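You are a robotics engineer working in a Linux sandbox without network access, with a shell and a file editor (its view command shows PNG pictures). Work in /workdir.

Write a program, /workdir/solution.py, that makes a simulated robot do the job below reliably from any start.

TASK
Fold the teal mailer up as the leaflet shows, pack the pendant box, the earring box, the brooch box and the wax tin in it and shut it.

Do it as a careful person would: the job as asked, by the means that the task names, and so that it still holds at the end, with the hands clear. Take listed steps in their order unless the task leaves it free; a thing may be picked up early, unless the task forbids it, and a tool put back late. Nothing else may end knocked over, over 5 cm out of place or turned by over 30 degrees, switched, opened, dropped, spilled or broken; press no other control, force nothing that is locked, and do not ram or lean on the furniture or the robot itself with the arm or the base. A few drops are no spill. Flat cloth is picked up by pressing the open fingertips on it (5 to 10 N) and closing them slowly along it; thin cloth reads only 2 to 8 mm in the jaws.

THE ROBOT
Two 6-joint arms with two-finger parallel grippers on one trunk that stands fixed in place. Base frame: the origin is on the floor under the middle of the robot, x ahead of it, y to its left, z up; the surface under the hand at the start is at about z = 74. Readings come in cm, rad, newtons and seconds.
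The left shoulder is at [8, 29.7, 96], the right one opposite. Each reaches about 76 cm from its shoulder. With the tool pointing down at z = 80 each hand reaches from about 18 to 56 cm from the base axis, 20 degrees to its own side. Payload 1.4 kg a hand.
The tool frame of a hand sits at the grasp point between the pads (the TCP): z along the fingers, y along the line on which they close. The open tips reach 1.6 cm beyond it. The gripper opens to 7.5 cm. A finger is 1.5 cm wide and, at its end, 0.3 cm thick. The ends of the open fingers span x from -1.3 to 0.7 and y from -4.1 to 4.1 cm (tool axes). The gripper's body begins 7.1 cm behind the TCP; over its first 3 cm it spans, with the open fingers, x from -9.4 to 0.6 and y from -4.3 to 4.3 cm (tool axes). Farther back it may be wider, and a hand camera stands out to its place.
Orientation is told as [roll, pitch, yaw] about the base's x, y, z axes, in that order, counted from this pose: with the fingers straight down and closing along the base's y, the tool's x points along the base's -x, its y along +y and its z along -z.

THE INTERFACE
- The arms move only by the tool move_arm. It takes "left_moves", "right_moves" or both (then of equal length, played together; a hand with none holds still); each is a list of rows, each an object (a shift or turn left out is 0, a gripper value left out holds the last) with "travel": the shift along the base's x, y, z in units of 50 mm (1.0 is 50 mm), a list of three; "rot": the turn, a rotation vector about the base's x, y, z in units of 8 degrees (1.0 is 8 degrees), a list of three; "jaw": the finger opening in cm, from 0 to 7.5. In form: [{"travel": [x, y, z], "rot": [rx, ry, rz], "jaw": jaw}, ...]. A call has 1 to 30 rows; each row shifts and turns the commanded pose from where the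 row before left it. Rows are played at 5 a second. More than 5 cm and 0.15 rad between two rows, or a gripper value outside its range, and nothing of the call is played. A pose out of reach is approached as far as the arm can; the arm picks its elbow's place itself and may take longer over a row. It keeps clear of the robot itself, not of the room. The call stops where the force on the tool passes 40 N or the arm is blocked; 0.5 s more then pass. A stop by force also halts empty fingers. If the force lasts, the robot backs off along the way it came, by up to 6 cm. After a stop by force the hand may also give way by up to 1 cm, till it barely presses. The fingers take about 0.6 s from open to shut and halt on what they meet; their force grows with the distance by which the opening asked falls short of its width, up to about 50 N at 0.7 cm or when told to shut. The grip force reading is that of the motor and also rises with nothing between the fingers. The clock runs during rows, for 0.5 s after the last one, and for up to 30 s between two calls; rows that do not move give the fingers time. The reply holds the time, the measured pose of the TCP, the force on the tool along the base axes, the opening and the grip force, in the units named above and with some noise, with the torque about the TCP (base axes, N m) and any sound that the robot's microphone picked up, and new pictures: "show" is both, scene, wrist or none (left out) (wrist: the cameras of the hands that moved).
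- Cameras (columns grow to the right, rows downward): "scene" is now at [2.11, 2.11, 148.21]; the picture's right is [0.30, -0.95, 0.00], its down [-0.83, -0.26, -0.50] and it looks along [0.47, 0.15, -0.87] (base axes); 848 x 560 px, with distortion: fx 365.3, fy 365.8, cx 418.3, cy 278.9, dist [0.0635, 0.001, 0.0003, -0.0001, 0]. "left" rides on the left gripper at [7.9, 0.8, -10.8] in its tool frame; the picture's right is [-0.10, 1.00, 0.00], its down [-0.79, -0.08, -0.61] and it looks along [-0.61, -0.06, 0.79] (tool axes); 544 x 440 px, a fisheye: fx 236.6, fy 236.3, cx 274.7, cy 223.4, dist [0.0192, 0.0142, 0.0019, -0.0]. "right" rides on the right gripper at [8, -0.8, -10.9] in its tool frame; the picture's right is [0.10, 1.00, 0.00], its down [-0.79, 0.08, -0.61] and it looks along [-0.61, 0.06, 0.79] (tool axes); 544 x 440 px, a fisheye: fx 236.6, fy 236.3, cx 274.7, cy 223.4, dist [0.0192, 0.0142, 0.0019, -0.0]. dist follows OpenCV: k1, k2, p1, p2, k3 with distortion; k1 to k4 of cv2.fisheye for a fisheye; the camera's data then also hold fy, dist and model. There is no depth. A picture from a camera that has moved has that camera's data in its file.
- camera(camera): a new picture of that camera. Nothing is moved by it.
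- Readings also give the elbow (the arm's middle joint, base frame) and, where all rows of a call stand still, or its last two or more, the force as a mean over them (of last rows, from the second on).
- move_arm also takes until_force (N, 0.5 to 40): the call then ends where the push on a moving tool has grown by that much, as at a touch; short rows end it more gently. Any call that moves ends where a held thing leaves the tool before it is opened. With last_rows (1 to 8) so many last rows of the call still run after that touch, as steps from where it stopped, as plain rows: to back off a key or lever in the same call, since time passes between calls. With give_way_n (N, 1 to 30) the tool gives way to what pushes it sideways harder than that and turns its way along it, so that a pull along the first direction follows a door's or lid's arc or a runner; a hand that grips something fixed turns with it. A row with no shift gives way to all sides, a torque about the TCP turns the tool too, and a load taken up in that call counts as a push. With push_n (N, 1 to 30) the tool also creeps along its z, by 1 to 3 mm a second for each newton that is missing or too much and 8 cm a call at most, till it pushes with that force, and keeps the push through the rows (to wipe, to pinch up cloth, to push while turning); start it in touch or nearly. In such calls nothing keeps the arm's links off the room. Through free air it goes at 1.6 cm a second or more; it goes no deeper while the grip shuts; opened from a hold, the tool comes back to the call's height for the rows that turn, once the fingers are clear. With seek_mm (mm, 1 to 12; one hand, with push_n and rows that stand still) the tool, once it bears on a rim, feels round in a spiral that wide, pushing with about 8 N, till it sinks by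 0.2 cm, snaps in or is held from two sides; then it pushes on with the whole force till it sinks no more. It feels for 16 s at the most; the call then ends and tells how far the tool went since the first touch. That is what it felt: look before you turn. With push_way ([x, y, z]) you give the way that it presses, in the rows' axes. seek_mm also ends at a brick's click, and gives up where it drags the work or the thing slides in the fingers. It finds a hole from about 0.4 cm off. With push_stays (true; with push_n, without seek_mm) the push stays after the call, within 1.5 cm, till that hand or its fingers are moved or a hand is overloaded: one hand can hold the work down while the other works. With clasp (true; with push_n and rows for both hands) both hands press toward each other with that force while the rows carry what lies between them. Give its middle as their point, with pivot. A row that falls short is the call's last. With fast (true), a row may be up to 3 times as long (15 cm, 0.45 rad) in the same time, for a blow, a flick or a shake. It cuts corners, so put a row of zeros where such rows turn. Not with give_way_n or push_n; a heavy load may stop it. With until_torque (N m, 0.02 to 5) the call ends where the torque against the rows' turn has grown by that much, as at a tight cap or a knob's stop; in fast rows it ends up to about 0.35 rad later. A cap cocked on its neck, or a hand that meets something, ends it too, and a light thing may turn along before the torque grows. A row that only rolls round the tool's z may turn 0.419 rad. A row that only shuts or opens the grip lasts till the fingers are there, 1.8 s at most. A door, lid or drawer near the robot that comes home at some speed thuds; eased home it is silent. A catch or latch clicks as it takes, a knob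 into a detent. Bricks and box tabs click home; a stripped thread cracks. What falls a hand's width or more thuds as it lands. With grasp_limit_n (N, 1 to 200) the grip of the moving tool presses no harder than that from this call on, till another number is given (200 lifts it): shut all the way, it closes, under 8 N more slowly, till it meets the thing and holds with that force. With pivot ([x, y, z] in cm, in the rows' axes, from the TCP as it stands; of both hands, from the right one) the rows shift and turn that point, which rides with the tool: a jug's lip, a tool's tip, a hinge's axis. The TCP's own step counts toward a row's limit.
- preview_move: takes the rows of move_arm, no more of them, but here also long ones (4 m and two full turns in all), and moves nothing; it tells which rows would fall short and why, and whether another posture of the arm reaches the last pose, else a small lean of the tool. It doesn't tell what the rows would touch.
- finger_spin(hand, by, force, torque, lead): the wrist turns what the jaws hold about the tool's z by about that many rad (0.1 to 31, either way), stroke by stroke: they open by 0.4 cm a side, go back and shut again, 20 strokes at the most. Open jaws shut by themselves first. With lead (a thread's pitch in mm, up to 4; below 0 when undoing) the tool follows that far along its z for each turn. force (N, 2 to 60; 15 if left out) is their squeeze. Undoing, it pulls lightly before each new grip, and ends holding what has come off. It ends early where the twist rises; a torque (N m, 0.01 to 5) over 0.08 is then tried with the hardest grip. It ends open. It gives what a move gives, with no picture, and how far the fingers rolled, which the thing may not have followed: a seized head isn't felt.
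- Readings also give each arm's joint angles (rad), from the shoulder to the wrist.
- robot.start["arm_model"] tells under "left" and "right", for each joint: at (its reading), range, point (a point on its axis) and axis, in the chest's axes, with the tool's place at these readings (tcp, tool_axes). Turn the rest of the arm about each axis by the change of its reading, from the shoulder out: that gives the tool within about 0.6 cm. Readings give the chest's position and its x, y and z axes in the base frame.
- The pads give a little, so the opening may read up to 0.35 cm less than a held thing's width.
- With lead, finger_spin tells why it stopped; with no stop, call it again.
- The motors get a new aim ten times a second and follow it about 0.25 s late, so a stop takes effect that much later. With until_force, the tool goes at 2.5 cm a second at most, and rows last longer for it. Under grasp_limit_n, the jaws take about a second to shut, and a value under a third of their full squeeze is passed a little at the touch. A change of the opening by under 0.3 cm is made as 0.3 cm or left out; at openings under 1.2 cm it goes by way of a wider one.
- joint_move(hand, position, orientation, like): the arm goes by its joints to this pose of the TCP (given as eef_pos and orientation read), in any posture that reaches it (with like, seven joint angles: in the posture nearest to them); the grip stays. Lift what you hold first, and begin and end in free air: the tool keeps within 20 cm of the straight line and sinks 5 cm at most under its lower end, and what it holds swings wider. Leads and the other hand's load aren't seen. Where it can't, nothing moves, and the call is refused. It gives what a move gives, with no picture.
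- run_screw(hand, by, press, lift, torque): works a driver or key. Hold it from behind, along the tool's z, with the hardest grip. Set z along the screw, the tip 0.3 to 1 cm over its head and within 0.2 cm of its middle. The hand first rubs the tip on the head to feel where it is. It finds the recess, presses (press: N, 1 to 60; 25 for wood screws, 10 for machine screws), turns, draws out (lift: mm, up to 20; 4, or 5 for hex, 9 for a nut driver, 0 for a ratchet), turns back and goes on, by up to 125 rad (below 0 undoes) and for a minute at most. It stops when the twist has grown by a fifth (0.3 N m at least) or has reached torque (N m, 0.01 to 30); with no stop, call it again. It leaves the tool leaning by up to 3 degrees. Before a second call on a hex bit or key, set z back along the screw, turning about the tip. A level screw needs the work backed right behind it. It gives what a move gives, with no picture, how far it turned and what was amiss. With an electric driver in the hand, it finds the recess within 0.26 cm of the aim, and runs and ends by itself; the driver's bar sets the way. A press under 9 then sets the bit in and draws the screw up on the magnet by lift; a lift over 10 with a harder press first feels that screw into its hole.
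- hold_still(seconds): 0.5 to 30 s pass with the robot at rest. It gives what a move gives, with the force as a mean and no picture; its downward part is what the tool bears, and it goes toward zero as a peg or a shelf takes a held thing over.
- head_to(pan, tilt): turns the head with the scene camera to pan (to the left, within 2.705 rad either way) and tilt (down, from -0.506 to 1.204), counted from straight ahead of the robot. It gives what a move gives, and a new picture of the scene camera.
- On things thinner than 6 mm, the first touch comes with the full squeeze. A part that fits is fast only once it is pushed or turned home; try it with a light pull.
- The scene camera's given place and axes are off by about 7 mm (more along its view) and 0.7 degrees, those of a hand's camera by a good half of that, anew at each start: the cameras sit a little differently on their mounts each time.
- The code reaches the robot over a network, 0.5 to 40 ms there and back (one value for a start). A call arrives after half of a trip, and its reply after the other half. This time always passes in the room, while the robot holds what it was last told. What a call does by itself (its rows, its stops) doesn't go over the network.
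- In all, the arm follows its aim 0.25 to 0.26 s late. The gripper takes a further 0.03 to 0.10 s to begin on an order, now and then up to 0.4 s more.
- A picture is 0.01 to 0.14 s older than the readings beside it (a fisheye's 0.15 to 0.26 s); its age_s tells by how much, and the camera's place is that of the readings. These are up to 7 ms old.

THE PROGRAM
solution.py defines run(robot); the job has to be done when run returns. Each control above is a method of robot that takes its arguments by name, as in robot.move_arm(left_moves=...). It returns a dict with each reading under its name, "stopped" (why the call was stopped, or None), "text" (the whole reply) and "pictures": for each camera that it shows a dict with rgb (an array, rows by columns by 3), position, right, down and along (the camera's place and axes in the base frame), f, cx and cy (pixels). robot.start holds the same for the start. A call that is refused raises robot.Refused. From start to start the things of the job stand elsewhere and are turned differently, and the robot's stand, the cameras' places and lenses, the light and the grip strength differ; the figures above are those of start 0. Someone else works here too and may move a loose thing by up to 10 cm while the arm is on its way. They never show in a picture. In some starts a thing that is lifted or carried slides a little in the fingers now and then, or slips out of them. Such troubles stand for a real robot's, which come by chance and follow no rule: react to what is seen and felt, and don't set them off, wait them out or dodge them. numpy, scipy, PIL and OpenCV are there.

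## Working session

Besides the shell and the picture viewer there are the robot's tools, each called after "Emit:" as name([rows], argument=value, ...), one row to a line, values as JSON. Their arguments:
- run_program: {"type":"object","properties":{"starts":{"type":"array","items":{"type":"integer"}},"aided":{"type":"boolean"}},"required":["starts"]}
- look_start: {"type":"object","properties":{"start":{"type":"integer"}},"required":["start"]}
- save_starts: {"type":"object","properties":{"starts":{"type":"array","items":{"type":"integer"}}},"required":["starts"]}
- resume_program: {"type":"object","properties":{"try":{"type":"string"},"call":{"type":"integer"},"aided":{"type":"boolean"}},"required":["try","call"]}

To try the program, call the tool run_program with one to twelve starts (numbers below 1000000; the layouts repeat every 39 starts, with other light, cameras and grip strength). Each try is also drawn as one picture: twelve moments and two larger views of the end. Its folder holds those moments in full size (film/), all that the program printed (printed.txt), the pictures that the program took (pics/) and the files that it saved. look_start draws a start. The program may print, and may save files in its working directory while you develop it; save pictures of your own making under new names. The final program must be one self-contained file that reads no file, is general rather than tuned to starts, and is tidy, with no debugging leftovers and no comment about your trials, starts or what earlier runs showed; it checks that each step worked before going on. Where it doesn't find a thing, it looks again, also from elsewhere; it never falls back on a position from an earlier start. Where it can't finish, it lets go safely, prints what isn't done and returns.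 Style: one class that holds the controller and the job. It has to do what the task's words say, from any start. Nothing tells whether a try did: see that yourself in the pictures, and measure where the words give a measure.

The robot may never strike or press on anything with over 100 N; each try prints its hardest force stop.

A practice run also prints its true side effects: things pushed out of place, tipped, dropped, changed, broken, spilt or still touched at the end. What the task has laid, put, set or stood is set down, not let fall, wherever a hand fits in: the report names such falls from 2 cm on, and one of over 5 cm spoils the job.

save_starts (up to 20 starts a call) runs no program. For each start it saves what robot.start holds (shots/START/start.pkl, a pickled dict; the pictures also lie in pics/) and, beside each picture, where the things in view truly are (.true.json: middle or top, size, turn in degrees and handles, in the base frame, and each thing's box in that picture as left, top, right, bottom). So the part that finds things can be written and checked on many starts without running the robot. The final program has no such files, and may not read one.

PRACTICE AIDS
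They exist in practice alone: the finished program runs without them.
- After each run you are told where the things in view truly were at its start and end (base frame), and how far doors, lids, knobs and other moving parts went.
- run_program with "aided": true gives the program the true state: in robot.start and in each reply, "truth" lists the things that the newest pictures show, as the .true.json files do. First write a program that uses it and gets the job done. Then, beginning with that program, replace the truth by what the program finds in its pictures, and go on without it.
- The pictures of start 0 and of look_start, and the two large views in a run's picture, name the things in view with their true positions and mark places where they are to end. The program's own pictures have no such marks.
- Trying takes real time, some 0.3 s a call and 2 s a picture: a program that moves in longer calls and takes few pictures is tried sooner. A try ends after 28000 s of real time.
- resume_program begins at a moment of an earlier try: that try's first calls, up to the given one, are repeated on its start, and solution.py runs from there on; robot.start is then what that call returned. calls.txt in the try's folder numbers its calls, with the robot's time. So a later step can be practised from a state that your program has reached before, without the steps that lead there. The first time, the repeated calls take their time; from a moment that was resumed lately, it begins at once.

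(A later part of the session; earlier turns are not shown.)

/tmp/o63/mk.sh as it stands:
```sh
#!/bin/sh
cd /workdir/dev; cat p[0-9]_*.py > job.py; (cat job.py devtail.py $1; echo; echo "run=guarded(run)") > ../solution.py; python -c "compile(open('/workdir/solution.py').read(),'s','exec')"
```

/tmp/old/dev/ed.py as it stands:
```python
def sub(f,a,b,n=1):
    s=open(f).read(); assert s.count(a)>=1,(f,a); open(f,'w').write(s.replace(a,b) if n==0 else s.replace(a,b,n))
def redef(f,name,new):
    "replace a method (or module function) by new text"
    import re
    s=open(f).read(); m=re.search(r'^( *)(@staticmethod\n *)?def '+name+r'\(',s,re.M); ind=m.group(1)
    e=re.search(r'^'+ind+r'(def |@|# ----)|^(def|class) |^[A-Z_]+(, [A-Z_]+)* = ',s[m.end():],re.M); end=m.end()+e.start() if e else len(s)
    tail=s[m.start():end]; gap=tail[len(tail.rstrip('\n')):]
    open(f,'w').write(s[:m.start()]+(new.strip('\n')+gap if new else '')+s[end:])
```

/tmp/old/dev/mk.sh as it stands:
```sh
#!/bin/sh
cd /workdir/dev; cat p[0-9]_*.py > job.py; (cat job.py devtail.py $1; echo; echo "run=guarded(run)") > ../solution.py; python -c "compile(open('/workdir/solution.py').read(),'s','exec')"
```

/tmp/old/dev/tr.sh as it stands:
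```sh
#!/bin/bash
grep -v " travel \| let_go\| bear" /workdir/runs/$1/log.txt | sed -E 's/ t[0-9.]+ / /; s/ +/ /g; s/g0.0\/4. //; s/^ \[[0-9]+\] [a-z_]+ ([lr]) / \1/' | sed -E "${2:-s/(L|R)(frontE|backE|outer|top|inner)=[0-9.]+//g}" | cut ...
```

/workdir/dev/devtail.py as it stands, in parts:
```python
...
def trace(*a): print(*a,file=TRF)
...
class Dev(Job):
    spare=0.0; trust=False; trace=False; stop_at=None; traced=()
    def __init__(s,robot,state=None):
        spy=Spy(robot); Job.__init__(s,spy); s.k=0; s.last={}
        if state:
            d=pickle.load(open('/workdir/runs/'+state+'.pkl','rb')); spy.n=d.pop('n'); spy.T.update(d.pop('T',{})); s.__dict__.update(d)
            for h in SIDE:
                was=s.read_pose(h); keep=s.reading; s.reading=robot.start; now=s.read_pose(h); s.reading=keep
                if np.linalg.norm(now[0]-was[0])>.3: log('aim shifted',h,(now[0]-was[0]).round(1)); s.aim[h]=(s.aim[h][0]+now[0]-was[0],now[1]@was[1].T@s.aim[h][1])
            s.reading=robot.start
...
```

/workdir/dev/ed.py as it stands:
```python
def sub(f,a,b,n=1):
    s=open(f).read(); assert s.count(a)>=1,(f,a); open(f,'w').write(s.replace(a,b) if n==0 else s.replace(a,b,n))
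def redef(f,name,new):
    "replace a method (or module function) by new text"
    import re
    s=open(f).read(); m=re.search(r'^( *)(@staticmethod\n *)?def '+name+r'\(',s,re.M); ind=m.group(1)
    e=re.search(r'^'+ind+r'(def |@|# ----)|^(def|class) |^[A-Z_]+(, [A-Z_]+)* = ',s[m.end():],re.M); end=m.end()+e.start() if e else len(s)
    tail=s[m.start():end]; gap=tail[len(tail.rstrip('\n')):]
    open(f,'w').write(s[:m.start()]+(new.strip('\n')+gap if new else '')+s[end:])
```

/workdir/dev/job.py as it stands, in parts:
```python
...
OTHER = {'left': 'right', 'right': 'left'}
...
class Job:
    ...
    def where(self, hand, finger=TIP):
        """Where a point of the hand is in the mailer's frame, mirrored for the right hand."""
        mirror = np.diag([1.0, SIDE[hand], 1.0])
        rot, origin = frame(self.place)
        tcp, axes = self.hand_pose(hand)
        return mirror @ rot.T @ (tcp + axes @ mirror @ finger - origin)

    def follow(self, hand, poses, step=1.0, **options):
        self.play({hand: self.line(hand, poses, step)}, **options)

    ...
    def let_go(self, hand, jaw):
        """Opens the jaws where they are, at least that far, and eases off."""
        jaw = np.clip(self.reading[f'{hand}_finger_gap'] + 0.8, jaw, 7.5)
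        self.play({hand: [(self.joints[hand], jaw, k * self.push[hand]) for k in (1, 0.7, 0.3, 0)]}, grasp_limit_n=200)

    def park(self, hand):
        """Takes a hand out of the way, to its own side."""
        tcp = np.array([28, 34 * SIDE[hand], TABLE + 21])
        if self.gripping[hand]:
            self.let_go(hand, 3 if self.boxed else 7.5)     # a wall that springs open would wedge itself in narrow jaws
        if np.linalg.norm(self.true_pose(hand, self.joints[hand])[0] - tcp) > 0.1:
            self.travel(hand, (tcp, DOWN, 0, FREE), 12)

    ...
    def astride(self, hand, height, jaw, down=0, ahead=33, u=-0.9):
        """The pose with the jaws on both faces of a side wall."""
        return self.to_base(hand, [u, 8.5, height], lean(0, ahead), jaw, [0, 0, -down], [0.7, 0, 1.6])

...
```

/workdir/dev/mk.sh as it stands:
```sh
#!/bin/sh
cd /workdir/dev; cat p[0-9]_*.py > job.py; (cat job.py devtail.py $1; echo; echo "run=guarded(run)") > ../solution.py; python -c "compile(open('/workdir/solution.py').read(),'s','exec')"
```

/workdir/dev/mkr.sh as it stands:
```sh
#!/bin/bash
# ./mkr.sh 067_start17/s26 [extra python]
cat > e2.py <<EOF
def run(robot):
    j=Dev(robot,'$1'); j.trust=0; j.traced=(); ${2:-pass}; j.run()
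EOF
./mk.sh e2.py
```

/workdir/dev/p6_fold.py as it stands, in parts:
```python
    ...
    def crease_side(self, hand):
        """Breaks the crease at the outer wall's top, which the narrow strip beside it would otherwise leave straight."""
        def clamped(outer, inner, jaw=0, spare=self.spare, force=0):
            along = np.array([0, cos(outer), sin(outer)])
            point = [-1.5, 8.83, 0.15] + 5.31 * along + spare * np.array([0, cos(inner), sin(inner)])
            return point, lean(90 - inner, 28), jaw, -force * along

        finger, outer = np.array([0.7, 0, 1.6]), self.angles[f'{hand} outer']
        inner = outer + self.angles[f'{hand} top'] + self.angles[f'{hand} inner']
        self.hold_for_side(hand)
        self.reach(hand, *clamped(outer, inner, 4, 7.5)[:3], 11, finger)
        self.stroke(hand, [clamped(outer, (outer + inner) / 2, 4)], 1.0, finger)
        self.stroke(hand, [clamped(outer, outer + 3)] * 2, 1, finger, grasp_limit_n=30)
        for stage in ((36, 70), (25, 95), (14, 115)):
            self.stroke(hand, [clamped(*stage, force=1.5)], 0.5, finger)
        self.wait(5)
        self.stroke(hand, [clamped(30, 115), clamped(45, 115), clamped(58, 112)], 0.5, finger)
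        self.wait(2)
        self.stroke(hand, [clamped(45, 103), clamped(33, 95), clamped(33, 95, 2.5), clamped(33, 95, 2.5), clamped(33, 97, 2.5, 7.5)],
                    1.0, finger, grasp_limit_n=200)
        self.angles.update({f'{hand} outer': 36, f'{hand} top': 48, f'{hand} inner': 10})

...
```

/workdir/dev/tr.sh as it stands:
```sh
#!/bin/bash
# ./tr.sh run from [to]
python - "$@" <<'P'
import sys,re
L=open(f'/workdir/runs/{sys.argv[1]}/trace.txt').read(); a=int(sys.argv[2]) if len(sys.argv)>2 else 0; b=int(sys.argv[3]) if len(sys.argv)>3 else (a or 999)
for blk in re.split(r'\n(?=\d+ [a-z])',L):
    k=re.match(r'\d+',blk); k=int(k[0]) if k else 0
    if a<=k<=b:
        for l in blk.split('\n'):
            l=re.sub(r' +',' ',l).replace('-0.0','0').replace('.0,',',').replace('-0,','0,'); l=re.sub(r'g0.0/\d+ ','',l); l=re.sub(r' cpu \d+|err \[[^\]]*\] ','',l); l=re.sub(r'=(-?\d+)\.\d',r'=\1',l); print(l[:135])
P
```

```bash
cd /workdir/dev; ./tr.sh 095_start112
```

```text
31 crease the left wall
 378 travel r -0.3,2.9,1.6 e-0.2,0,0.0 F-2,1,2 front=74 back=73 LfrontE=79 RfrontE=83 LbackE=77 RbackE=77 41.4 -0.2 0.0
 380 bear r -0.7,3,0.5 e-0.5,0.1,-0.2 F-2,-1,10 
 382 bear r -0.9,3.1,0.2 e-0.8,0.3,-0.5 F-1,-2,20 
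 384 travel l -1,17.3,10.2 e0,0,0.2 g4.0/0 F-1,0,2 o -0.9,3.1,0.2 F0,-1,19 Louter=47
 386 crease l -1.2,12.1,3.6 e-0.2,-0.1,0.2 g4.0/0 F1,1,0 o -0.9,3.1,0.2 F0,-2,20 
 388 crease l -1.2,12.1,3.6 e-0.1,-0.1,0.2 g2.0/0 F-2,1,0 o -0.9,3.1,0.2 F1,-3,18 
 390 crease l -1.1,11.7,3.6 e-0.1,-1.2,1.0 g0.3/30 F-3,6,14 o -0.9,3.1,0.2 F0,-2,19 Louter=53 Ltop=14
 392 crease l -1.1,13.3,2.1 e0,-0.4,0.4 g0.5/34 F-3,3,6 o -0.9,3,0.2 F0,-3,20 Louter=27 Ltop=72 Linner=-2
 394 crease l -1.1,13.8,1.1 e0,-0.4,0.3 g0.2/27 F-1,3,5 o -0.9,3,0.2 F0,-2,18 Louter=10 Ltop=99 Linner=4
 397 crease l -1.1,12,4.2 e0,0.1,0.2 g0.2/27 F3,-1,-2 o -0.9,3,0.2 F0,-2,19 Louter=49 Ltop=61 Linner=1
 400 crease l -1.2,12.3,10.8 e-0.1,-0.1,0.1 g2.5/0 F1,0,-0 o -0.9,3,0.2 F0,-4,18 Ltop=57 Lwing=16
 [406] t903 P[41.7 -0.2 -0. ] | Louter=30 Ltop=57 | BAD Ltop 50/57, Linner 10/2 | fit 0.017
```

```bash
cd /workdir/dev; sed -i 's/spare=self.spare, force=0/spare=-0.25, force=0/' p6_fold.py; sed -i "s/^    spare=0.0; trust/    trust/" devtail.py;  ./mkr.sh 092_start112/s31 "j.traced=('roll',); j.stop_at=32"
```

```text
(no output)
```

Emit:
resume_program(try="092_start112", call=395, aided=true)

```text
start 112: the program ran to its end; ended at 981 s after 82 calls; force stops 0; side effects: none; picture: runs/096_start112/film.png
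truly, at the start (base frame, cm): teal mailer middle [51.0, -19.0, 74.1], turned 46.0 degrees; pendant box middle [58.0, 4.2, 74.9], turned -121.0 degrees; teal mailer inside top [50.7, -18.7, 74.3], turned 46.0 degrees; earring box middle [69.3, -38.7, 74.9], turned 33.0 degrees; brooch box middle [73.9, -16.8, 74.9], turned 121.0 degrees; wax tin middle [45.9, 11.7, 74.8], turned 162.0 degrees; teal mailer left back ear middle [38.0, -21.4, 74.1], turned to 0.0 degrees (shut 90.0, open 0.0); teal mailer left lid wing middle [33.2, -15.1, 74.1], turned to 0.0 degrees (shut 90.0, open 0.0); teal mailer left wall top middle [40.9, -29.4, 74.1], turned to -0.0 degrees (shut 90.0, open 0.0); teal mailer left inner wall middle [38.9, -31.5, 74.1], turned to 0.0 degrees (shut 90.0, open 0.0); teal mailer left outer wall middle [43.0, -27.2, 74.1], turned to -0.0 degrees (shut 90.0, open 0.0); teal mailer back wall middle [45.4, -13.5, 74.1], turned to -0.0 degrees (shut 90.0, open 0.0); teal mailer lid middle [39.9, -8.2, 74.1], turned to -0.0 degrees (shut 90.0, open 0.0); teal mailer left front ear middle [49.1, -32.0, 74.1], turned to -0.0 degrees (shut 90.0, open 0.0); teal mailer tuck flap middle [34.6, -3.2, 74.1], turned to -0.0 degrees (shut 90.0, open 0.0); teal mailer front wall middle [56.6, -24.4, 74.1], turned to 0.0 degrees (shut 90.0, open 0.0)
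truly, at the end (base frame, cm): teal mailer middle [41.9, -0.1, 74.1], turned -89.0 degrees; pendant box middle [48.6, 30.9, 74.9], turned -75.0 degrees; teal mailer inside top [42.3, -0.1, 74.3], turned -89.0 degrees; earring box middle [52.2, -38.4, 74.9], turned 44.0 degrees; brooch box middle [38.2, -40.4, 74.9], turned 54.0 degrees; wax tin middle [38.0, 31.0, 74.8], turned -167.0 degrees; teal mailer right inner wall middle [42.0, -17.5, 74.2], turned to 0.4 degrees (shut 90.0, open 0.0); teal mailer left wall top middle [41.7, 11.9, 78.7], turned to 40.7 degrees (shut 90.0, open 0.0); teal mailer right wall top middle [42.0, -14.6, 74.2], turned to 0.6 degrees (shut 90.0, open 0.0); teal mailer right front ear middle [38.5, -8.9, 77.0], turned to 83.4 degrees (shut 90.0, open 0.0); teal mailer left inner wall middle [41.8, 9.5, 79.8], turned to 69.8 degrees (shut 90.0, open 0.0); teal mailer left front ear middle [38.3, 8.7, 77.0], turned to 79.1 degrees (shut 90.0, open 0.0); teal mailer right outer wall middle [42.0, -11.6, 74.2], turned to 0.3 degrees (shut 90.0, open 0.0); teal mailer left outer wall middle [41.7, 10.3, 76.3], turned to 52.0 degrees (shut 90.0, open 0.0); teal mailer right lid wing middle [49.0, -9.7, 84.4], turned to 0.1 degrees (shut 90.0, open 0.0); teal mailer left lid wing middle [48.2, 9.5, 84.4], turned to 16.2 degrees (shut 90.0, open 0.0)
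truly, parts that move: teal mailer left back ear turns from 90 (shut) to 0 (open) degrees: 0 at the start, 0 to 90 on the way, 80.6 at the end; teal mailer left lid wing turns from 90 (shut) to 0 (open) degrees: 0 at the start, 0 to 16.3 on the way, 16.2 at the end; teal mailer left wall top turns from 90 (shut) to 0 (open) degrees: -0 at the start, -0 to 73.2 on the way, 40.7 at the end; teal mailer left inner wall turns from 90 (shut) to 0 (open) degrees: 0 at the start, 0 to 117.3 on the way, 69.8 at the end; teal mailer left outer wall turns from 90 (shut) to 0 (open) degrees: -0 at the start, -0 to 90.5 on the way, 52 at the end; teal mailer back wall turns from 90 (shut) to 0 (open) degrees: -0 at the start, -0 to 81.2 on the way, 80.4 at the end; teal mailer lid turns from 90 (shut) to 0 (open) degrees: -0 at the start, -0.9 to -0 on the way, -0.2 at the end; teal mailer left front ear turns from 90 (shut) to 0 (open) degrees: -0 at the start, -0 to 90 on the way, 79.1 at the end
Not done: fold the right back ear in, and all that follows it (stop here).
```

```bash
cd /workdir/dev; ./tr.sh 096_start112
```

```text
32 roll the left wall in
 397 travel r -0.4,7.2,6.9 e-0.4,-0.2,0.2 g5.5/0 F2,0,0 front=74 back=73 RfrontE=83 RbackE=77 41.4 -0.2 0.0
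 399 bear r -0.3,7.4,5.4 e-0.3,0,-0.1 g5.5/0 F1,0,7 front=76 RfrontE=85
 401 bear r -0.4,7.4,5.2 e-0.4,0,-0.3 g5.4/0 F1,1,16 RbackE=75
 403 travel l -0.5,14.3,5.1 e0,0.1,0.1 g7.5/0 F-1,0,2 o -0.5,7.4,5.2 F3,0,15 LfrontE=79 LbackE=77 Louter=36 Ltop=40 Linner=12
 405 roll_s l -0.6,11.3,4.9 e-0.1,0,0.1 g7.5/0 F0,2,1 o -0.5,7.4,5.2 F2,0,16 
 407 roll_s l -0.5,7.5,7.9 e-0.1,-0.1,0.1 g7.5/0 F1,2,-1 o -0.5,7.4,5.2 F1,0,16 LfrontE=88 LbackE=87 Louter=85 Lwing=16
 409 roll_s l -0.5,7.9,7.3 e-0.1,-0.2,0.3 g5.5/0 F0,1,1 o -0.5,7.4,5.2 F2,-1,15 Louter=87
 411 roll_s l -0.5,7,6.5 e0,-0.2,0.4 g5.2/0 F0,0,-2 o -0.5,7.4,5.2 F2,0,16 Ltop=50 Linner=14
 413 roll_s r -0.7,7.5,4.3 e-0.6,0.2,-0.3 g2.2/0 F2,-4,17 o -0.6,7,6.4 F0,0,-1 LfrontE=89 RfrontE=82 RbackE=73
 415 roll_s l -0.8,6.9,1.0 e-0.3,-0.2,0.0 g3.9/3 F-2,3,4 o -0.8,7.4,4.4 F3,0,14 front=91 RfrontE=85 LbackE=89 Louter=89 Ltop=69 Linner=
 417 roll_s l -0.8,8.3,1.1 e-0.3,-0.1,0.1 g0.9/28 F1,-1,-3 o -0.8,7.4,4.4 F2,0,15 RfrontE=87 Linner=110
 419 seat_t l -0.7,8.3,1.4 e-0.2,-0.2,0.1 g1.4/1 F1,-2,-1 o -0.8,7.3,4.4 F2,0,15 Linner=105
 421 seat_t l -0.6,8,4.6 e-0.1,-0.5,0.1 g1.4/1 F0,-1,-3 o -0.8,7.4,4.4 F1,-1,16 RfrontE=93 Router=6 Ltop=64
 423 seat_t l -0.8,8.2,4.5 e-0.3,-0.3,0 g1.1/16 F0,-3,-0 o -0.8,7.4,4.4 F2,-2,15 Linner=111
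 425 let_go r -0.3,7.1,5.1 e-0.2,-0.2,0.4 g3.0/0 F-1,0,2 RfrontE=85 RbackE=67 Router=3 Linner=113 41.2 0.3 1.0
 428 seat_t l -2,9.1,3.5 e-1.5,0.6,-0.8 g0.9/34 F1,0,0 front=89 back=81 RfrontE=83 Ltop=66 40.0 0.6 0.0
 430 seat_t l -2.3,9.2,3.1 e-1.8,0.7,-1.1 g0.9/33 F-1,1,2 
 432 seat_t l -2.5,9.1,2.9 e-2,0.6,-1.2 g0.9/34 F0,0,5 
 434 seat_t l -2.5,9.3,2.7 e-2,0.8,-1.3 g0.9/34 F-1,0,10 
 436 seat_t l -2.7,9.4,2.5 e-2.2,0.9,-1.5 g0.9/34 F-6,2,15 39.7 0.6 1.0
 438 seat_t l -0.6,8.4,4.2 e-0.1,-0.1,0.1 g1.3/2 F-1,0,0 front=82 Ltop=60 Linner=110 41.2 -0.1 0.0
 440 seat_t l -0.6,8.4,3.7 e-0.1,-0.1,0.2 g1.3/1 F-1,0,0 
 442 seat_t l -0.6,8.4,3.6 e-0.1,-0.1,0.2 g0.8/32 F0,0,1 Ltop=63 Linner=116
 444 seat_t l -0.8,8.5,3.4 e-0.3,0,0.1 g0.8/32 F-2,-1,9 
 446 seat_t l -1.1,8.6,2.9 e-0.6,0.1,-0.3 g0.8/32 F-4,0,10 
 448 seat_t l -1.3,8.6,2.8 e-0.8,0.1,-0.4 g0.8/32 F-1,-1,17 
 450 seat_t l -1.4,8.7,2.7 e-0.9,0.2,-0.4 g0.8/31 F-3,0,21 
 452 seat_t l -1.7,8.9,2.3 e-1.2,0.4,-0.7 g0.8/31 F-2,0,25 
 454 seat_t l -0.6,8.4,3.3 e-0.1,-0.1,0.3 g1.3/2 F0,0,-0 Ltop=58 Linner=112 41.7 -0.1 0.0
 456 seat_t l -0.5,8.4,2.9 e0,-0.1,0.4 g1.2/2 F0,0,3 Ltop=61 Linner=111
 458 seat_t l -0.5,8.4,2.9 e0,-0.1,0.4 g0.8/33 F0,0,2 Linner=116
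 460 seat_t l -0.6,8.5,2.7 e-0.1,0,0.4 g0.8/33 F-2,1,17 Ltop=63
 462 seat_t l -0.6,8.5,2.6 e-0.1,0,0.4 g0.8/34 F-3,0,21 
 464 seat_t l -0.8,8.7,2.4 e-0.3,0.2,0.3 g0.8/33 F-3,0,25 
 466 seat_t l -1,8.8,2.0 e-0.5,0.3,-0.1 g0.8/34 F-4,2,26 
 468 seat_t l -1.2,8.9,1.8 e-0.7,0.4,-0.2 g0.8/33 F-5,0,32 
 470 seat_t l -0.4,8.3,2.4 e0.1,-0.2,0.4 g1.2/1 F1,0,1 Linner=111
 472 let_go l -0.4,8.2,2.4 e0,-0.3,0.3 g7.5/0 F1,-1,0 front=80 LfrontE=80 LbackE=80 Louter=56 Ltop=40 Linner=69
 [477] t981 P[42.1 -0.2 0.1] | front=79? back=80? LbackE=72? RbackE=68? Louter=52 Linner=70 | BAD Ltop 27/41, Linner 84/70 | fit 0.015
```

```bash
cd /workdir/dev; python - <<'E'
from ed import *
f='p6_fold.py'
sub(f,"for stage in ((36, 70), (25, 95), (14, 115)):","for stage in ((36, 70), (25, 95), (14, 115), (9, 120)):")
sub(f,"[clamped(30, 115), clamped(45, 115), clamped(58, 112)]","[clamped(30, 120), clamped(45, 120), clamped(62, 120)]")
sub(f,"[clamped(45, 103), clamped(33, 95), clamped(33, 95, 2.5), clamped(33, 95, 2.5), clamped(33, 97, 2.5, 7.5)]","[clamped(47, 108), clamped(35, 100), clamped(35, 100, 2.5), clamped(35, 100, 2.5), clamped(35, 102, 2.5, 7.5)]")
sub(f,"f'{hand} top': 48, f'{hand} inner': 10}","f'{hand} top': 58, f'{hand} inner': 4}")
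E
./mkr.sh 092_start112/s30 "j.traced=('crease','roll'); j.stop_at=32"
```

```text
(no output)
```

Emit:
resume_program(try="092_start112", call=376, aided=true)

```text
start 112: the program ran to its end; ended at 959 s after 79 calls; force stops 0; side effects: none; picture: runs/097_start112/film.png
truly, at the start (base frame, cm): teal mailer middle [51.0, -19.0, 74.1], turned 46.0 degrees; pendant box middle [58.0, 4.2, 74.9], turned -121.0 degrees; teal mailer inside top [50.7, -18.7, 74.3], turned 46.0 degrees; earring box middle [69.3, -38.7, 74.9], turned 33.0 degrees; brooch box middle [73.9, -16.8, 74.9], turned 121.0 degrees; wax tin middle [45.9, 11.7, 74.8], turned 162.0 degrees; teal mailer left back ear middle [38.0, -21.4, 74.1], turned to 0.0 degrees (shut 90.0, open 0.0); teal mailer left lid wing middle [33.2, -15.1, 74.1], turned to 0.0 degrees (shut 90.0, open 0.0); teal mailer left wall top middle [40.9, -29.4, 74.1], turned to -0.0 degrees (shut 90.0, open 0.0); teal mailer left inner wall middle [38.9, -31.5, 74.1], turned to 0.0 degrees (shut 90.0, open 0.0); teal mailer left outer wall middle [43.0, -27.2, 74.1], turned to -0.0 degrees (shut 90.0, open 0.0); teal mailer back wall middle [45.4, -13.5, 74.1], turned to -0.0 degrees (shut 90.0, open 0.0); teal mailer lid middle [39.9, -8.2, 74.1], turned to -0.0 degrees (shut 90.0, open 0.0); teal mailer left front ear middle [49.1, -32.0, 74.1], turned to -0.0 degrees (shut 90.0, open 0.0); teal mailer tuck flap middle [34.6, -3.2, 74.1], turned to -0.0 degrees (shut 90.0, open 0.0); teal mailer front wall middle [56.6, -24.4, 74.1], turned to 0.0 degrees (shut 90.0, open 0.0)
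truly, at the end (base frame, cm): teal mailer middle [40.9, 0.2, 74.1], turned -89.0 degrees; pendant box middle [48.6, 30.9, 74.9], turned -75.0 degrees; teal mailer inside top [41.3, 0.2, 74.3], turned -89.0 degrees; earring box middle [52.2, -38.4, 74.9], turned 44.0 degrees; brooch box middle [38.2, -40.4, 74.9], turned 54.0 degrees; wax tin middle [38.0, 31.0, 74.8], turned -167.0 degrees; teal mailer right inner wall middle [41.1, -17.2, 74.3], turned to 0.5 degrees (shut 90.0, open 0.0); teal mailer right wall top middle [41.1, -14.3, 74.2], turned to 0.7 degrees (shut 90.0, open 0.0); teal mailer left lid wing middle [45.8, 9.8, 84.5], turned to 16.2 degrees (shut 90.0, open 0.0); teal mailer left wall top middle [40.8, 8.7, 79.5], turned to 84.9 degrees (shut 90.0, open 0.0); teal mailer right lid wing middle [46.6, -9.4, 84.5], turned to 0.1 degrees (shut 90.0, open 0.0); teal mailer right front ear middle [38.0, -8.7, 76.7], turned to 81.7 degrees (shut 90.0, open 0.0); teal mailer right outer wall middle [41.1, -11.3, 74.2], turned to 0.7 degrees (shut 90.0, open 0.0); teal mailer left outer wall middle [40.8, 9.0, 76.8], turned to 89.5 degrees (shut 90.0, open 0.0); teal mailer left inner wall middle [40.8, 8.3, 76.9], turned to 94.3 degrees (shut 90.0, open 0.0); teal mailer right back ear middle [44.1, -8.8, 76.7], turned to 77.1 degrees (shut 90.0, open 0.0)
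truly, parts that move: teal mailer left back ear turns from 90 (shut) to 0 (open) degrees: 0 at the start, 0 to 89.7 on the way, 89.4 at the end; teal mailer left lid wing turns from 90 (shut) to 0 (open) degrees: 0 at the start, 0 to 16.3 on the way, 16.2 at the end; teal mailer left wall top turns from 90 (shut) to 0 (open) degrees: -0 at the start, -0 to 101.5 on the way, 84.9 at the end; teal mailer left inner wall turns from 90 (shut) to 0 (open) degrees: 0 at the start, 0 to 110.5 on the way, 94.3 at the end; teal mailer left outer wall turns from 90 (shut) to 0 (open) degrees: -0 at the start, -0 to 90.2 on the way, 89.5 at the end; teal mailer back wall turns from 90 (shut) to 0 (open) degrees: -0 at the start, -0 to 88.1 on the way, 88.1 at the end; teal mailer lid turns from 90 (shut) to 0 (open) degrees: -0 at the start, -0.9 to -0 on the way, -0.5 at the end; teal mailer left front ear turns from 90 (shut) to 0 (open) degrees: -0 at the start, -0 to 89.7 on the way, 89.4 at the end
Not done: press the left tab home, and all that follows it (stop here).
```

```bash
cd /workdir/dev; ./tr.sh 097_start112 | cut -c1-175 | sed 's/ o [-0-9.,]* F[-0-9,]*//' | tail -32
```

```text
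 392 crease l -1.2,13.3,2.7 e-0.1,-0.3,0.3 g0.2/30 F-5,3,4 Louter=29 Ltop=60
 394 crease l -1.2,13.7,1.6 e-0.2,-0.3,0.2 g0.2/30 F-3,3,4 Louter=15 Ltop=94
 396 crease l -1.2,13.8,1.3 e-0.1,-0.3,0.4 g0.2/30 F-3,3,7 LfrontE=86 Louter=13 Ltop=101
 399 crease l -1.1,11.1,4.9 e-0.1,-0.2,0.1 g0.2/29 F-3,3,0 LfrontE=79 Louter=62 Ltop=55 Linner=2
 402 crease l -1.2,11.6,10.8 e-0.2,0,0.0 g2.5/0 F0,2,-0 Ltop=58 Lwing=16
 [408] t904 P[41.7 -0.2 0.1] | Louter=37 Ltop=58 | fit 0.016
32 roll the left wall in
 410 travel r -0.3,7.3,6.9 e-0.3,0,0.2 g5.4/0 F1,0,1 
 412 bear r -0.3,7.3,5.4 e-0.3,0,-0.1 g5.4/0 F1,0,8 front=76 RfrontE=85
 414 bear r -0.5,7.4,5.2 e-0.5,0,-0.3 g5.3/0 F1,-1,14 
 416 travel l -0.6,14.2,5.3 e-0.2,0,0.3 g7.5/0 F1,0,1 Louter=34
 418 roll_s l -0.7,11.3,5.0 e-0.2,0,0.2 g7.5/0 F-2,1,1 
 420 roll_s l -0.6,7.6,7.9 e-0.1,0,0.1 g7.5/1 F1,1,-1 LfrontE=87 LbackE=87 Louter=84
 422 roll_s l -0.6,7.9,7.2 e-0.1,-0.1,0.3 g5.5/0 F-1,1,0 Louter=86 Ltop=56
 424 roll_s l -0.5,7,6.3 e0,-0.2,0.2 g5.2/0 F-1,1,-1 Ltop=63
 426 roll_s r -0.6,7.5,4.4 e-0.5,0.1,-0.3 g2.2/0 F3,-1,15 LfrontE=89
 428 roll_s l -0.6,7,1.1 e-0.2,-0.1,0.1 g3.9/0 F0,0,3 front=91 LbackE=89 Louter=89 Ltop=92 Linner=52
 430 roll_s l -0.6,8,1.2 e-0.1,-0.5,0.2 g1.6/19 F-2,2,0 RfrontE=88 Ltop=75 Linner=95
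 432 seat_t l -0.5,8.1,1.4 e-0.1,-0.4,0.1 g1.5/9 F1,-1,-1 Router=1 Linner=97
 [433] seat_tab stopped in row 5 (left hand): the held thing left the tool; the commanded pose is now the measured one [0.6, -0.2, -0.1
 435 seat_t l -0.6,8.6,4.4 e-0.1,0.1,-0.1 g1.4/0 F1,1,-1 RfrontE=81 Ltop=70 Linner=107 41.2 0.3 1.0
 436 seat_t l -0.6,8.6,4.4 e-0.1,0.1,-0.1 g1.4/0 F1,1,-1 
 438 seat_t l -0.6,8.8,4.4 e-0.1,0.3,0 g0.9/14 F1,-1,1 Linner=109
 440 let_go r -0.6,7.2,4.9 e-0.5,-0.2,0.3 g3.0/0 F-1,-1,4 
 443 seat_t l -0.9,8.8,4.0 e-0.5,0.3,-0.3 g0.9/14 F-1,0,10 front=84 back=81 40.9 0.2 1.0
 445 seat_t l -1,8.9,3.9 e-0.5,0.4,-0.3 g0.9/14 F-3,2,16 Ltop=72 Linner=107
 447 seat_t l -1,9,3.7 e-0.5,0.5,-0.4 g0.9/17 F-2,1,19 Ltop=77 Linner=102
 [448] seat_tab heard: click [-2.9, 0.8, 21.4] [1.4, -0.1, -0.1]
 449 seat_t l -1.1,9,3.5 e-0.6,0.5,-0.6 g0.9/17 F-3,1,21 front=88 back=85 Ltop=83 Linner=96
 450 let_go l -0.5,8.5,4.0 e-0.1,0,0 g7.5/0 F-1,0,-2 
 [455] t959 P[41.1 0.2 0.4] | front=88? back=87? LfrontE=89 LbackE=87? Louter=90 Ltop=85 Linner=94 | BAD Ltop 93/85 | fit 0.012
```

```bash
cd /workdir/dev; cat > e3.py <<'E'
class D2(Dev):
    def seat_tab(self, hand, clicks):
        self.follow(hand, [self.astride(hand, 1, 1.4)] * 3, grasp_limit_n=200)
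        self.follow(hand, [self.astride(hand, 2.6, 1.4)] * 2, 0.6)
        for jaw in (0.9,1.3,0.8,1.3,0.7,1.3,0.6,0.7,0.8,0.75,1.3,0.7):
            self.follow(hand, [self.astride(hand, 2.6, jaw)] * 3); trace('jaw',jaw,self.reading[hand+'_finger_gap'],self.reading[hand+'_gripper_force'])
        for down in (7, 10, 13, 16, 19, 22):
            self.follow(hand, [self.astride(hand, 2.6 - down / 40, 0.7, down)] * 2)
            if self.clicks > clicks:
                break
        self.let_go(hand, 7.5)
def run(robot):
    j=D2(robot,'092_start112/s31'); j.traced=('roll',); j.stop_at=32; j.run()
E
./mk.sh e3.py
```

```text
(no output)
```

Emit:
resume_program(try="092_start112", call=395, aided=true)

```text
start 112: the program ran to its end; ended at 970 s after 70 calls; force stops 0; side effects: none; picture: runs/098_start112/film.png
truly, at the start (base frame, cm): teal mailer middle [51.0, -19.0, 74.1], turned 46.0 degrees; pendant box middle [58.0, 4.2, 74.9], turned -121.0 degrees; teal mailer inside top [50.7, -18.7, 74.3], turned 46.0 degrees; earring box middle [69.3, -38.7, 74.9], turned 33.0 degrees; brooch box middle [73.9, -16.8, 74.9], turned 121.0 degrees; wax tin middle [45.9, 11.7, 74.8], turned 162.0 degrees; teal mailer left back ear middle [38.0, -21.4, 74.1], turned to 0.0 degrees (shut 90.0, open 0.0); teal mailer left lid wing middle [33.2, -15.1, 74.1], turned to 0.0 degrees (shut 90.0, open 0.0); teal mailer left wall top middle [40.9, -29.4, 74.1], turned to -0.0 degrees (shut 90.0, open 0.0); teal mailer left inner wall middle [38.9, -31.5, 74.1], turned to 0.0 degrees (shut 90.0, open 0.0); teal mailer left outer wall middle [43.0, -27.2, 74.1], turned to -0.0 degrees (shut 90.0, open 0.0); teal mailer back wall middle [45.4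, -13.5, 74.1], turned to -0.0 degrees (shut 90.0, open 0.0); teal mailer lid middle [39.9, -8.2, 74.1], turned to -0.0 degrees (shut 90.0, open 0.0); teal mailer left front ear middle [49.1, -32.0, 74.1], turned to -0.0 degrees (shut 90.0, open 0.0); teal mailer tuck flap middle [34.6, -3.2, 74.1], turned to -0.0 degrees (shut 90.0, open 0.0); teal mailer front wall middle [56.6, -24.4, 74.1], turned to 0.0 degrees (shut 90.0, open 0.0)
truly, at the end (base frame, cm): teal mailer middle [40.3, 0.3, 74.1], turned -85.0 degrees; pendant box middle [48.6, 30.9, 74.9], turned -75.0 degrees; teal mailer inside top [40.7, 0.3, 74.3], turned -85.0 degrees; earring box middle [52.2, -38.4, 74.9], turned 44.0 degrees; brooch box middle [38.2, -40.4, 74.9], turned 54.0 degrees; wax tin middle [38.0, 31.0, 74.8], turned -167.0 degrees; teal mailer left wall top middle [39.2, 12.3, 78.7], turned to 40.8 degrees (shut 90.0, open 0.0); teal mailer right inner wall middle [41.9, -17.0, 74.3], turned to 0.5 degrees (shut 90.0, open 0.0); teal mailer left inner wall middle [39.4, 9.9, 79.8], turned to 68.2 degrees (shut 90.0, open 0.0); teal mailer left lid wing middle [45.8, 10.4, 84.5], turned to 16.2 degrees (shut 90.0, open 0.0); teal mailer right wall top middle [41.6, -14.1, 74.2], turned to 0.7 degrees (shut 90.0, open 0.0); teal mailer left front ear middle [36.1, 8.9, 77.0], turned to 79.1 degrees (shut 90.0, open 0.0); teal mailer left outer wall middle [39.3, 10.7, 76.2], turned to 51.6 degrees (shut 90.0, open 0.0); teal mailer right front ear middle [37.7, -8.9, 77.0], turned to 79.5 degrees (shut 90.0, open 0.0); teal mailer right outer wall middle [41.3, -11.2, 74.2], turned to 0.8 degrees (shut 90.0, open 0.0); teal mailer right lid wing middle [48.0, -8.6, 84.4], turned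 to 0.1 degrees (shut 90.0, open 0.0)
truly, parts that move: teal mailer left back ear turns from 90 (shut) to 0 (open) degrees: 0 at the start, 0 to 89.8 on the way, 88.9 at the end; teal mailer left lid wing turns from 90 (shut) to 0 (open) degrees: 0 at the start, 0 to 16.3 on the way, 16.2 at the end; teal mailer left wall top turns from 90 (shut) to 0 (open) degrees: -0 at the start, -0 to 70.3 on the way, 40.8 at the end; teal mailer left inner wall turns from 90 (shut) to 0 (open) degrees: 0 at the start, 0 to 115.5 on the way, 68.2 at the end; teal mailer left outer wall turns from 90 (shut) to 0 (open) degrees: -0 at the start, -0 to 90.3 on the way, 51.6 at the end; teal mailer back wall turns from 90 (shut) to 0 (open) degrees: -0 at the start, -0 to 82.4 on the way, 82.4 at the end; teal mailer lid turns from 90 (shut) to 0 (open) degrees: -0 at the start, -0.8 to -0 on the way, -0.5 at the end; teal mailer left front ear turns from 90 (shut) to 0 (open) degrees: -0 at the start, -0 to 89.7 on the way, 79.1 at the end
Not done: draw the mailer into place, and all that follows it (stop here).
```

```bash
cd /workdir/dev; ./tr.sh 098_start112 | sed 's/ o [-0-9.,]* F[-0-9,]*//' | tail -37 | awk '/jaw/{printf "%s; ",$0; next} /g1.[23]\/[0-4] .*[0-9] $/{next} {print}'
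```

```text
 415 roll_s l -0.7,6.9,1.1 e-0.2,-0.1,0.1 g4.0/0 F1,-1,1 front=91 LbackE=89 Louter=89 Ltop=70 Linner=76
 417 roll_s l -0.7,8.4,1.1 e-0.2,-0.1,0.1 g0.9/26 F1,0,-2 RfrontE=86 Linner=110
 419 seat_t l -0.7,8.2,1.4 e-0.2,-0.3,0.1 g1.4/0 F1,-1,-1 Ltop=68 Linner=105
 421 seat_t l -0.7,8.1,2.9 e-0.2,-0.4,0.1 g1.4/1 F1,-1,-3 RfrontE=90 Router=3
 423 seat_t l -0.8,8.3,2.9 e-0.4,-0.2,0.0 g1.0/11 F0,-1,-0 Linner=112
jaw 0.9 1.01 10.9;  425 seat_t l -0.9,8.3,2.9 e-0.4,-0.2,0.0 g1.3/1 F2,-2,-1 Ltop=65 Linner=108
jaw 1.3 1.3 1.0;  427 seat_t l -0.9,8.4,2.9 e-0.4,-0.1,0.0 g0.9/18 F-1,0,0 RfrontE=88 Linner=113
jaw 0.8 0.94 18.1;  429 seat_t l -0.8,8.3,3.0 e-0.4,-0.2,0.1 g1.3/1 F1,-1,-2 Linner=109
jaw 1.3 1.26 1.0;  431 seat_t l -0.8,8.4,2.9 e-0.4,-0.1,0.1 g0.9/33 F-1,-1,1 Linner=113
jaw 0.7 0.9 33.3;  433 seat_t l -0.8,8.3,2.9 e-0.3,-0.2,0.0 g1.3/1 F0,-2,-0 Linner=108 41.1 -0.1 1.0
jaw 1.3 1.33 1.1;  435 seat_t l -0.8,8.5,2.9 e-0.3,0,0.1 g0.9/36 F0,0,0 Linner=114
jaw 0.6 0.9 35.7;  437 seat_t l -0.8,8.5,2.9 e-0.4,0,0.1 g0.9/36 F0,-1,0 
jaw 0.7 0.9 35.6;  439 seat_t l -0.8,8.5,2.9 e-0.4,0,0.1 g0.9/35 F0,-2,0 
jaw 0.8 0.9 35.1;  441 seat_t l -0.8,8.5,2.9 e-0.4,0,0.1 g0.9/35 F-1,0,1 RfrontE=87
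jaw 0.75 0.9 35.2;  443 seat_t l -0.8,8.4,3.0 e-0.3,-0.1,0.1 g1.3/1 F1,-1,-1 Ltop=63 Linner=109
jaw 1.3 1.3 0.8;  445 seat_t l -0.8,8.5,2.9 e-0.4,0,0.1 g0.9/37 F0,-2,-1 Linner=115
jaw 0.7 0.86 36.8;  447 seat_t l -1.3,8.7,2.2 e-0.8,0.2,-0.5 g0.9/36 F0,-1,0 RfrontE=84 RbackE=72 Router=1
 449 seat_t l -1.4,8.6,2.1 e-0.9,0.1,-0.6 g0.9/36 F2,-2,6 
 451 seat_t l -1.4,8.7,2.0 e-0.9,0.2,-0.6 g0.9/36 F0,0,13 
 453 seat_t l -1.6,8.8,1.9 e-1.1,0.3,-0.6 g0.9/36 F0,0,18 
 455 seat_t l -1.8,8.9,1.7 e-1.3,0.4,-0.7 g0.9/36 F-1,0,22 
 457 seat_t l -1.9,9.1,1.4 e-1.5,0.6,-0.9 g0.9/36 F0,0,26 
 459 let_go l -0.7,8.6,2.5 e-0.2,0.1,0.2 g7.5/0 F0,-1,-0 RfrontE=80 RbackE=70 Louter=87 Ltop=55 Linner=87 40.3 0.
 [465] t970 P[40.5 0.3 4.9] | front=80? back=80? RfrontE=80 LbackE=35? RbackE=71? Louter=52 Linner=68 | BAD Ltop 28/41, Linner 83/68 | 
```

```bash
cd /workdir/dev; python - <<'E'
from ed import *
f='p6_fold.py'
redef(f,'seat_tab','''
    def seat_tab(self, hand, clicks):
        """The tab still rides on the floor: grips the wall so lightly that the outer finger slides, and draws the tab into its slot."""
        jaw = 0.85
        self.follow(hand, [self.astride(hand, 1, 1.4)] * 3, grasp_limit_n=200)
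        for height, grip in ((4.2, 14), (3.4, 14), (3.4, 19), (3.4, 11)):
            for _ in range(5):
                self.follow(hand, [self.astride(hand, height, gap) for gap in (1.4, 1.4, 1.4, jaw, jaw, jaw)], 0.6)
                excess = self.reading[f'{hand}_gripper_force'] - grip
                if abs(excess) < 4:
                    break
                jaw += np.clip(excess / 120, -0.08, 0.08)
            self.let_go(OTHER[hand], 3)
            self.park(OTHER[hand])
            for down in range(7, 36, 3):
                self.follow(hand, [self.astride(hand, height - down / 40, None, down)] * 2)
                if self.clicks > clicks:
                    return self.let_go(hand, 7.5)
                if self.reading[f'{hand}_force'][2] > 26 or self.where(hand)[2] < 1.3:
                    break
            self.follow(hand, [self.astride(hand, self.where(hand)[2], None)])
        self.let_go(hand, 7.5)
''')
E
./mkr.sh 092_start112/s31 "j.traced=('roll',); j.stop_at=32"
```

```text
(no output)
```

Emit:
resume_program(try="092_start112", call=395, aided=true)

```text
start 112: the program ran to its end; ended at 1058 s after 158 calls; force stops 0; side effects: none; picture: runs/099_start112/film.png
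truly, at the start (base frame, cm): teal mailer middle [51.0, -19.0, 74.1], turned 46.0 degrees; pendant box middle [58.0, 4.2, 74.9], turned -121.0 degrees; teal mailer inside top [50.7, -18.7, 74.3], turned 46.0 degrees; earring box middle [69.3, -38.7, 74.9], turned 33.0 degrees; brooch box middle [73.9, -16.8, 74.9], turned 121.0 degrees; wax tin middle [45.9, 11.7, 74.8], turned 162.0 degrees; teal mailer left back ear middle [38.0, -21.4, 74.1], turned to 0.0 degrees (shut 90.0, open 0.0); teal mailer left lid wing middle [33.2, -15.1, 74.1], turned to 0.0 degrees (shut 90.0, open 0.0); teal mailer left wall top middle [40.9, -29.4, 74.1], turned to -0.0 degrees (shut 90.0, open 0.0); teal mailer left inner wall middle [38.9, -31.5, 74.1], turned to 0.0 degrees (shut 90.0, open 0.0); teal mailer left outer wall middle [43.0, -27.2, 74.1], turned to -0.0 degrees (shut 90.0, open 0.0); teal mailer back wall middle [45.4, -13.5, 74.1], turned to -0.0 degrees (shut 90.0, open 0.0); teal mailer lid middle [39.9, -8.2, 74.1], turned to -0.0 degrees (shut 90.0, open 0.0); teal mailer left front ear middle [49.1, -32.0, 74.1], turned to -0.0 degrees (shut 90.0, open 0.0); teal mailer tuck flap middle [34.6, -3.2, 74.1], turned to -0.0 degrees (shut 90.0, open 0.0); teal mailer front wall middle [56.6, -24.4, 74.1], turned to 0.0 degrees (shut 90.0, open 0.0)
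truly, at the end (base frame, cm): teal mailer middle [42.2, 0.1, 74.1], turned -91.0 degrees; pendant box middle [48.6, 30.9, 74.9], turned -75.0 degrees; teal mailer inside top [42.6, 0.1, 74.3], turned -91.0 degrees; earring box middle [52.2, -38.4, 74.9], turned 44.0 degrees; brooch box middle [38.2, -40.4, 74.9], turned 54.0 degrees; wax tin middle [38.0, 31.0, 74.8], turned -167.0 degrees; teal mailer right inner wall middle [41.8, -17.3, 74.2], turned to 0.3 degrees (shut 90.0, open 0.0); teal mailer left wall top middle [42.4, 12.1, 78.7], turned to 40.2 degrees (shut 90.0, open 0.0); teal mailer right wall top middle [41.9, -14.4, 74.2], turned to 0.3 degrees (shut 90.0, open 0.0); teal mailer left inner wall middle [42.4, 9.7, 79.8], turned to 70.9 degrees (shut 90.0, open 0.0); teal mailer right front ear middle [38.6, -8.8, 77.0], turned to 79.5 degrees (shut 90.0, open 0.0); teal mailer left front ear middle [38.9, 9.1, 77.0], turned to 79.1 degrees (shut 90.0, open 0.0); teal mailer right outer wall middle [41.9, -11.4, 74.2], turned to 0.5 degrees (shut 90.0, open 0.0); teal mailer left outer wall middle [42.4, 10.5, 76.3], turned to 52.1 degrees (shut 90.0, open 0.0); teal mailer right lid wing middle [49.0, -9.7, 84.3], turned to 0.1 degrees (shut 90.0, open 0.0); teal mailer left lid wing middle [49.0, 9.5, 84.4], turned to 16.1 degrees (shut 90.0, open 0.0)
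truly, parts that move: teal mailer left back ear turns from 90 (shut) to 0 (open) degrees: 0 at the start, 0 to 90 on the way, 80.1 at the end; teal mailer left lid wing turns from 90 (shut) to 0 (open) degrees: 0 at the start, 0 to 16.3 on the way, 16.1 at the end; teal mailer left wall top turns from 90 (shut) to 0 (open) degrees: -0 at the start, -0 to 70.4 on the way, 40.2 at the end; teal mailer left inner wall turns from 90 (shut) to 0 (open) degrees: 0 at the start, 0 to 119.2 on the way, 70.9 at the end; teal mailer left outer wall turns from 90 (shut) to 0 (open) degrees: -0 at the start, -0 to 90.5 on the way, 52.1 at the end; teal mailer back wall turns from 90 (shut) to 0 (open) degrees: -0 at the start, -0 to 80.9 on the way, 80.3 at the end; teal mailer lid turns from 90 (shut) to 0 (open) degrees: -0 at the start, -0.8 to -0 on the way, -0.5 at the end; teal mailer left front ear turns from 90 (shut) to 0 (open) degrees: -0 at the start, -0 to 90 on the way, 79.1 at the end
Not done: fold the right back ear in, and all that follows it (stop here).
```

```bash
cd /workdir/dev; ./tr.sh 099_start112 | sed 's/ o [-0-9.,]* F[-0-9,]*//' | tail -n +11 | head -40
```

```text
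 415 roll_s l -0.8,6.9,1.0 e-0.3,-0.2,0.0 g4.0/0 F-3,1,3 front=91 RfrontE=85 LbackE=89 Louter=89 Ltop=70 Linner
 417 roll_s l -0.7,8.3,1.1 e-0.2,-0.2,0.0 g0.9/36 F2,-1,-2 Linner=110
 419 seat_t l -0.7,8.2,1.4 e-0.2,-0.3,0.1 g1.4/1 F0,-1,-1 RfrontE=87 Ltop=68 Linner=105
 421 seat_t l -0.9,8.4,4.4 e-0.4,-0.1,-0.1 g1.0/25 F1,-3,-0 Router=5 Ltop=66 Linner=111 41.1 0.1 1.0
 423 seat_t l -1,8.5,4.4 e-0.5,0,-0.1 g1.0/18 F1,-3,-0 Ltop=64
 425 seat_t l -0.9,8.4,4.5 e-0.4,-0.1,0.0 g1.0/8 F-2,-1,-1 Ltop=63 Linner=113
 [426] seat_tab stopped in row 6 (left hand): the held thing left the tool; the commanded pose is now the measured one [-0.6, -0.5, 0.5
 428 seat_t l -0.7,8.7,4.4 e-0.3,0.2,-0.1 g1.0/6 F-1,2,-0 LfrontE=89 RfrontE=82 RbackE=67 Ltop=60 Linner=115 4
 429 seat_t l -0.7,8.7,4.4 e-0.3,0.2,-0.1 g1.0/6 F-1,2,-0 
 431 seat_t l -0.8,8.8,4.2 e-0.3,0.3,-0.2 g1.0/7 F1,-1,0 Linner=117
 433 let_go r -0.5,7.2,4.9 e-0.4,-0.2,0.2 g3.0/0 F1,-1,5 RbackE=65 Router=3
 436 seat_t l -1.6,9,3.4 e-1.1,0.5,-0.9 g0.9/3 F0,0,0 front=86 back=80 RfrontE=79 40.2 0.4 0.0
 438 seat_t l -1.9,9.2,3.0 e-1.4,0.7,-1.2 g0.9/5 F-1,1,2 
 440 seat_t l -2,9.1,3.0 e-1.5,0.6,-1.2 g0.9/5 F0,0,6 
 442 seat_t l -2.1,9.2,2.7 e-1.6,0.7,-1.4 g0.9/5 F1,0,9 
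 444 seat_t l -2.3,9.2,2.4 e-1.8,0.7,-1.6 g0.9/5 F2,0,8 
 446 seat_t l -2.4,9.4,2.1 e-1.9,0.9,-1.8 g0.9/6 F4,-1,9 Ltop=62 39.9 0.6 0.0
 448 seat_t l -2.9,9.6,1.7 e-2.5,1.1,-2.1 g0.9/6 F3,-2,10 39.5 0.8 0.0
 450 seat_t l -3.3,9.8,1.3 e-2.9,1.3,-2.5 g0.9/6 F3,-1,9 Linner=115
 452 seat_t l -0.6,8.5,1.7 e-0.1,0,0.1 g0.9/6 F-1,2,1 41.7 -0.1 0.0
 454 seat_t l -0.5,8.5,3.7 e0,0,0 g0.9/23 F1,0,0 front=82 41.4 -0.1 0.0
 456 seat_t l -0.5,8.6,3.7 e0,0.1,0 g0.9/7 F-1,0,0 
 [457] seat_tab stopped in row 6 (left hand): the held thing left the tool; the commanded pose is now the measured one [0.8, 0, -1.1] [
 459 seat_t l -0.5,8.6,3.6 e-0.1,0.1,0 g0.8/48 F-1,1,1 front=81 Linner=117 41.1 -0.1 0.0
 460 seat_t l -0.5,8.6,3.6 e-0.1,0.1,0 g0.8/48 F-1,1,1 
 462 seat_t l -0.5,8.5,3.7 e0,0,0 g0.9/5 F0,0,0 
 [463] seat_tab stopped in row 6 (left hand): the held thing left the tool; the commanded pose is now the measured one [0, 0.1, 0.6] [1
 465 seat_t l -0.5,8.5,3.7 e0,0,0 g0.8/49 F-1,0,1 
 466 seat_t l -0.5,8.5,3.7 e0,0,0 g0.8/49 F-1,0,1 
 468 let_go r -13.9,33.8,19.4 e0,0,0 g3.0/0 F1,-1,-1 
 470 seat_t l -0.6,8.6,3.4 e-0.1,0.1,-0.1 g0.8/48 F-5,2,12 
 472 seat_t l -0.7,8.7,3.3 e-0.2,0.2,-0.2 g0.8/49 F-5,1,14 
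 474 seat_t l -0.8,8.7,3.1 e-0.3,0.2,-0.2 g0.8/48 F-4,-1,18 
 476 seat_t l -1.9,9.2,1.9 e-1.5,0.7,-1.4 g0.8/35 F0,0,7 40.7 0.3 0.0
 478 seat_t l -2.1,9.2,1.6 e-1.6,0.7,-1.5 g0.8/35 F2,-1,7 
 480 seat_t l -2.3,9.3,1.4 e-1.8,0.8,-1.7 g0.8/35 F2,-1,14 
 482 seat_t l -2.4,9.3,1.3 e-1.9,0.8,-1.7 g0.8/36 F-1,1,20 
 484 seat_t l -2.6,9.5,1.1 e-2.1,1,-1.8 g0.8/35 F1,-1,23 
 486 seat_t l -1,8.7,1.6 e-0.5,0.2,0.2 g0.8/35 F-7,4,11 41.5 0.0 -1.0
 488 seat_t l -0.6,8.6,3.7 e-0.1,0.1,0 g0.9/7 F1,-1,-2 
```

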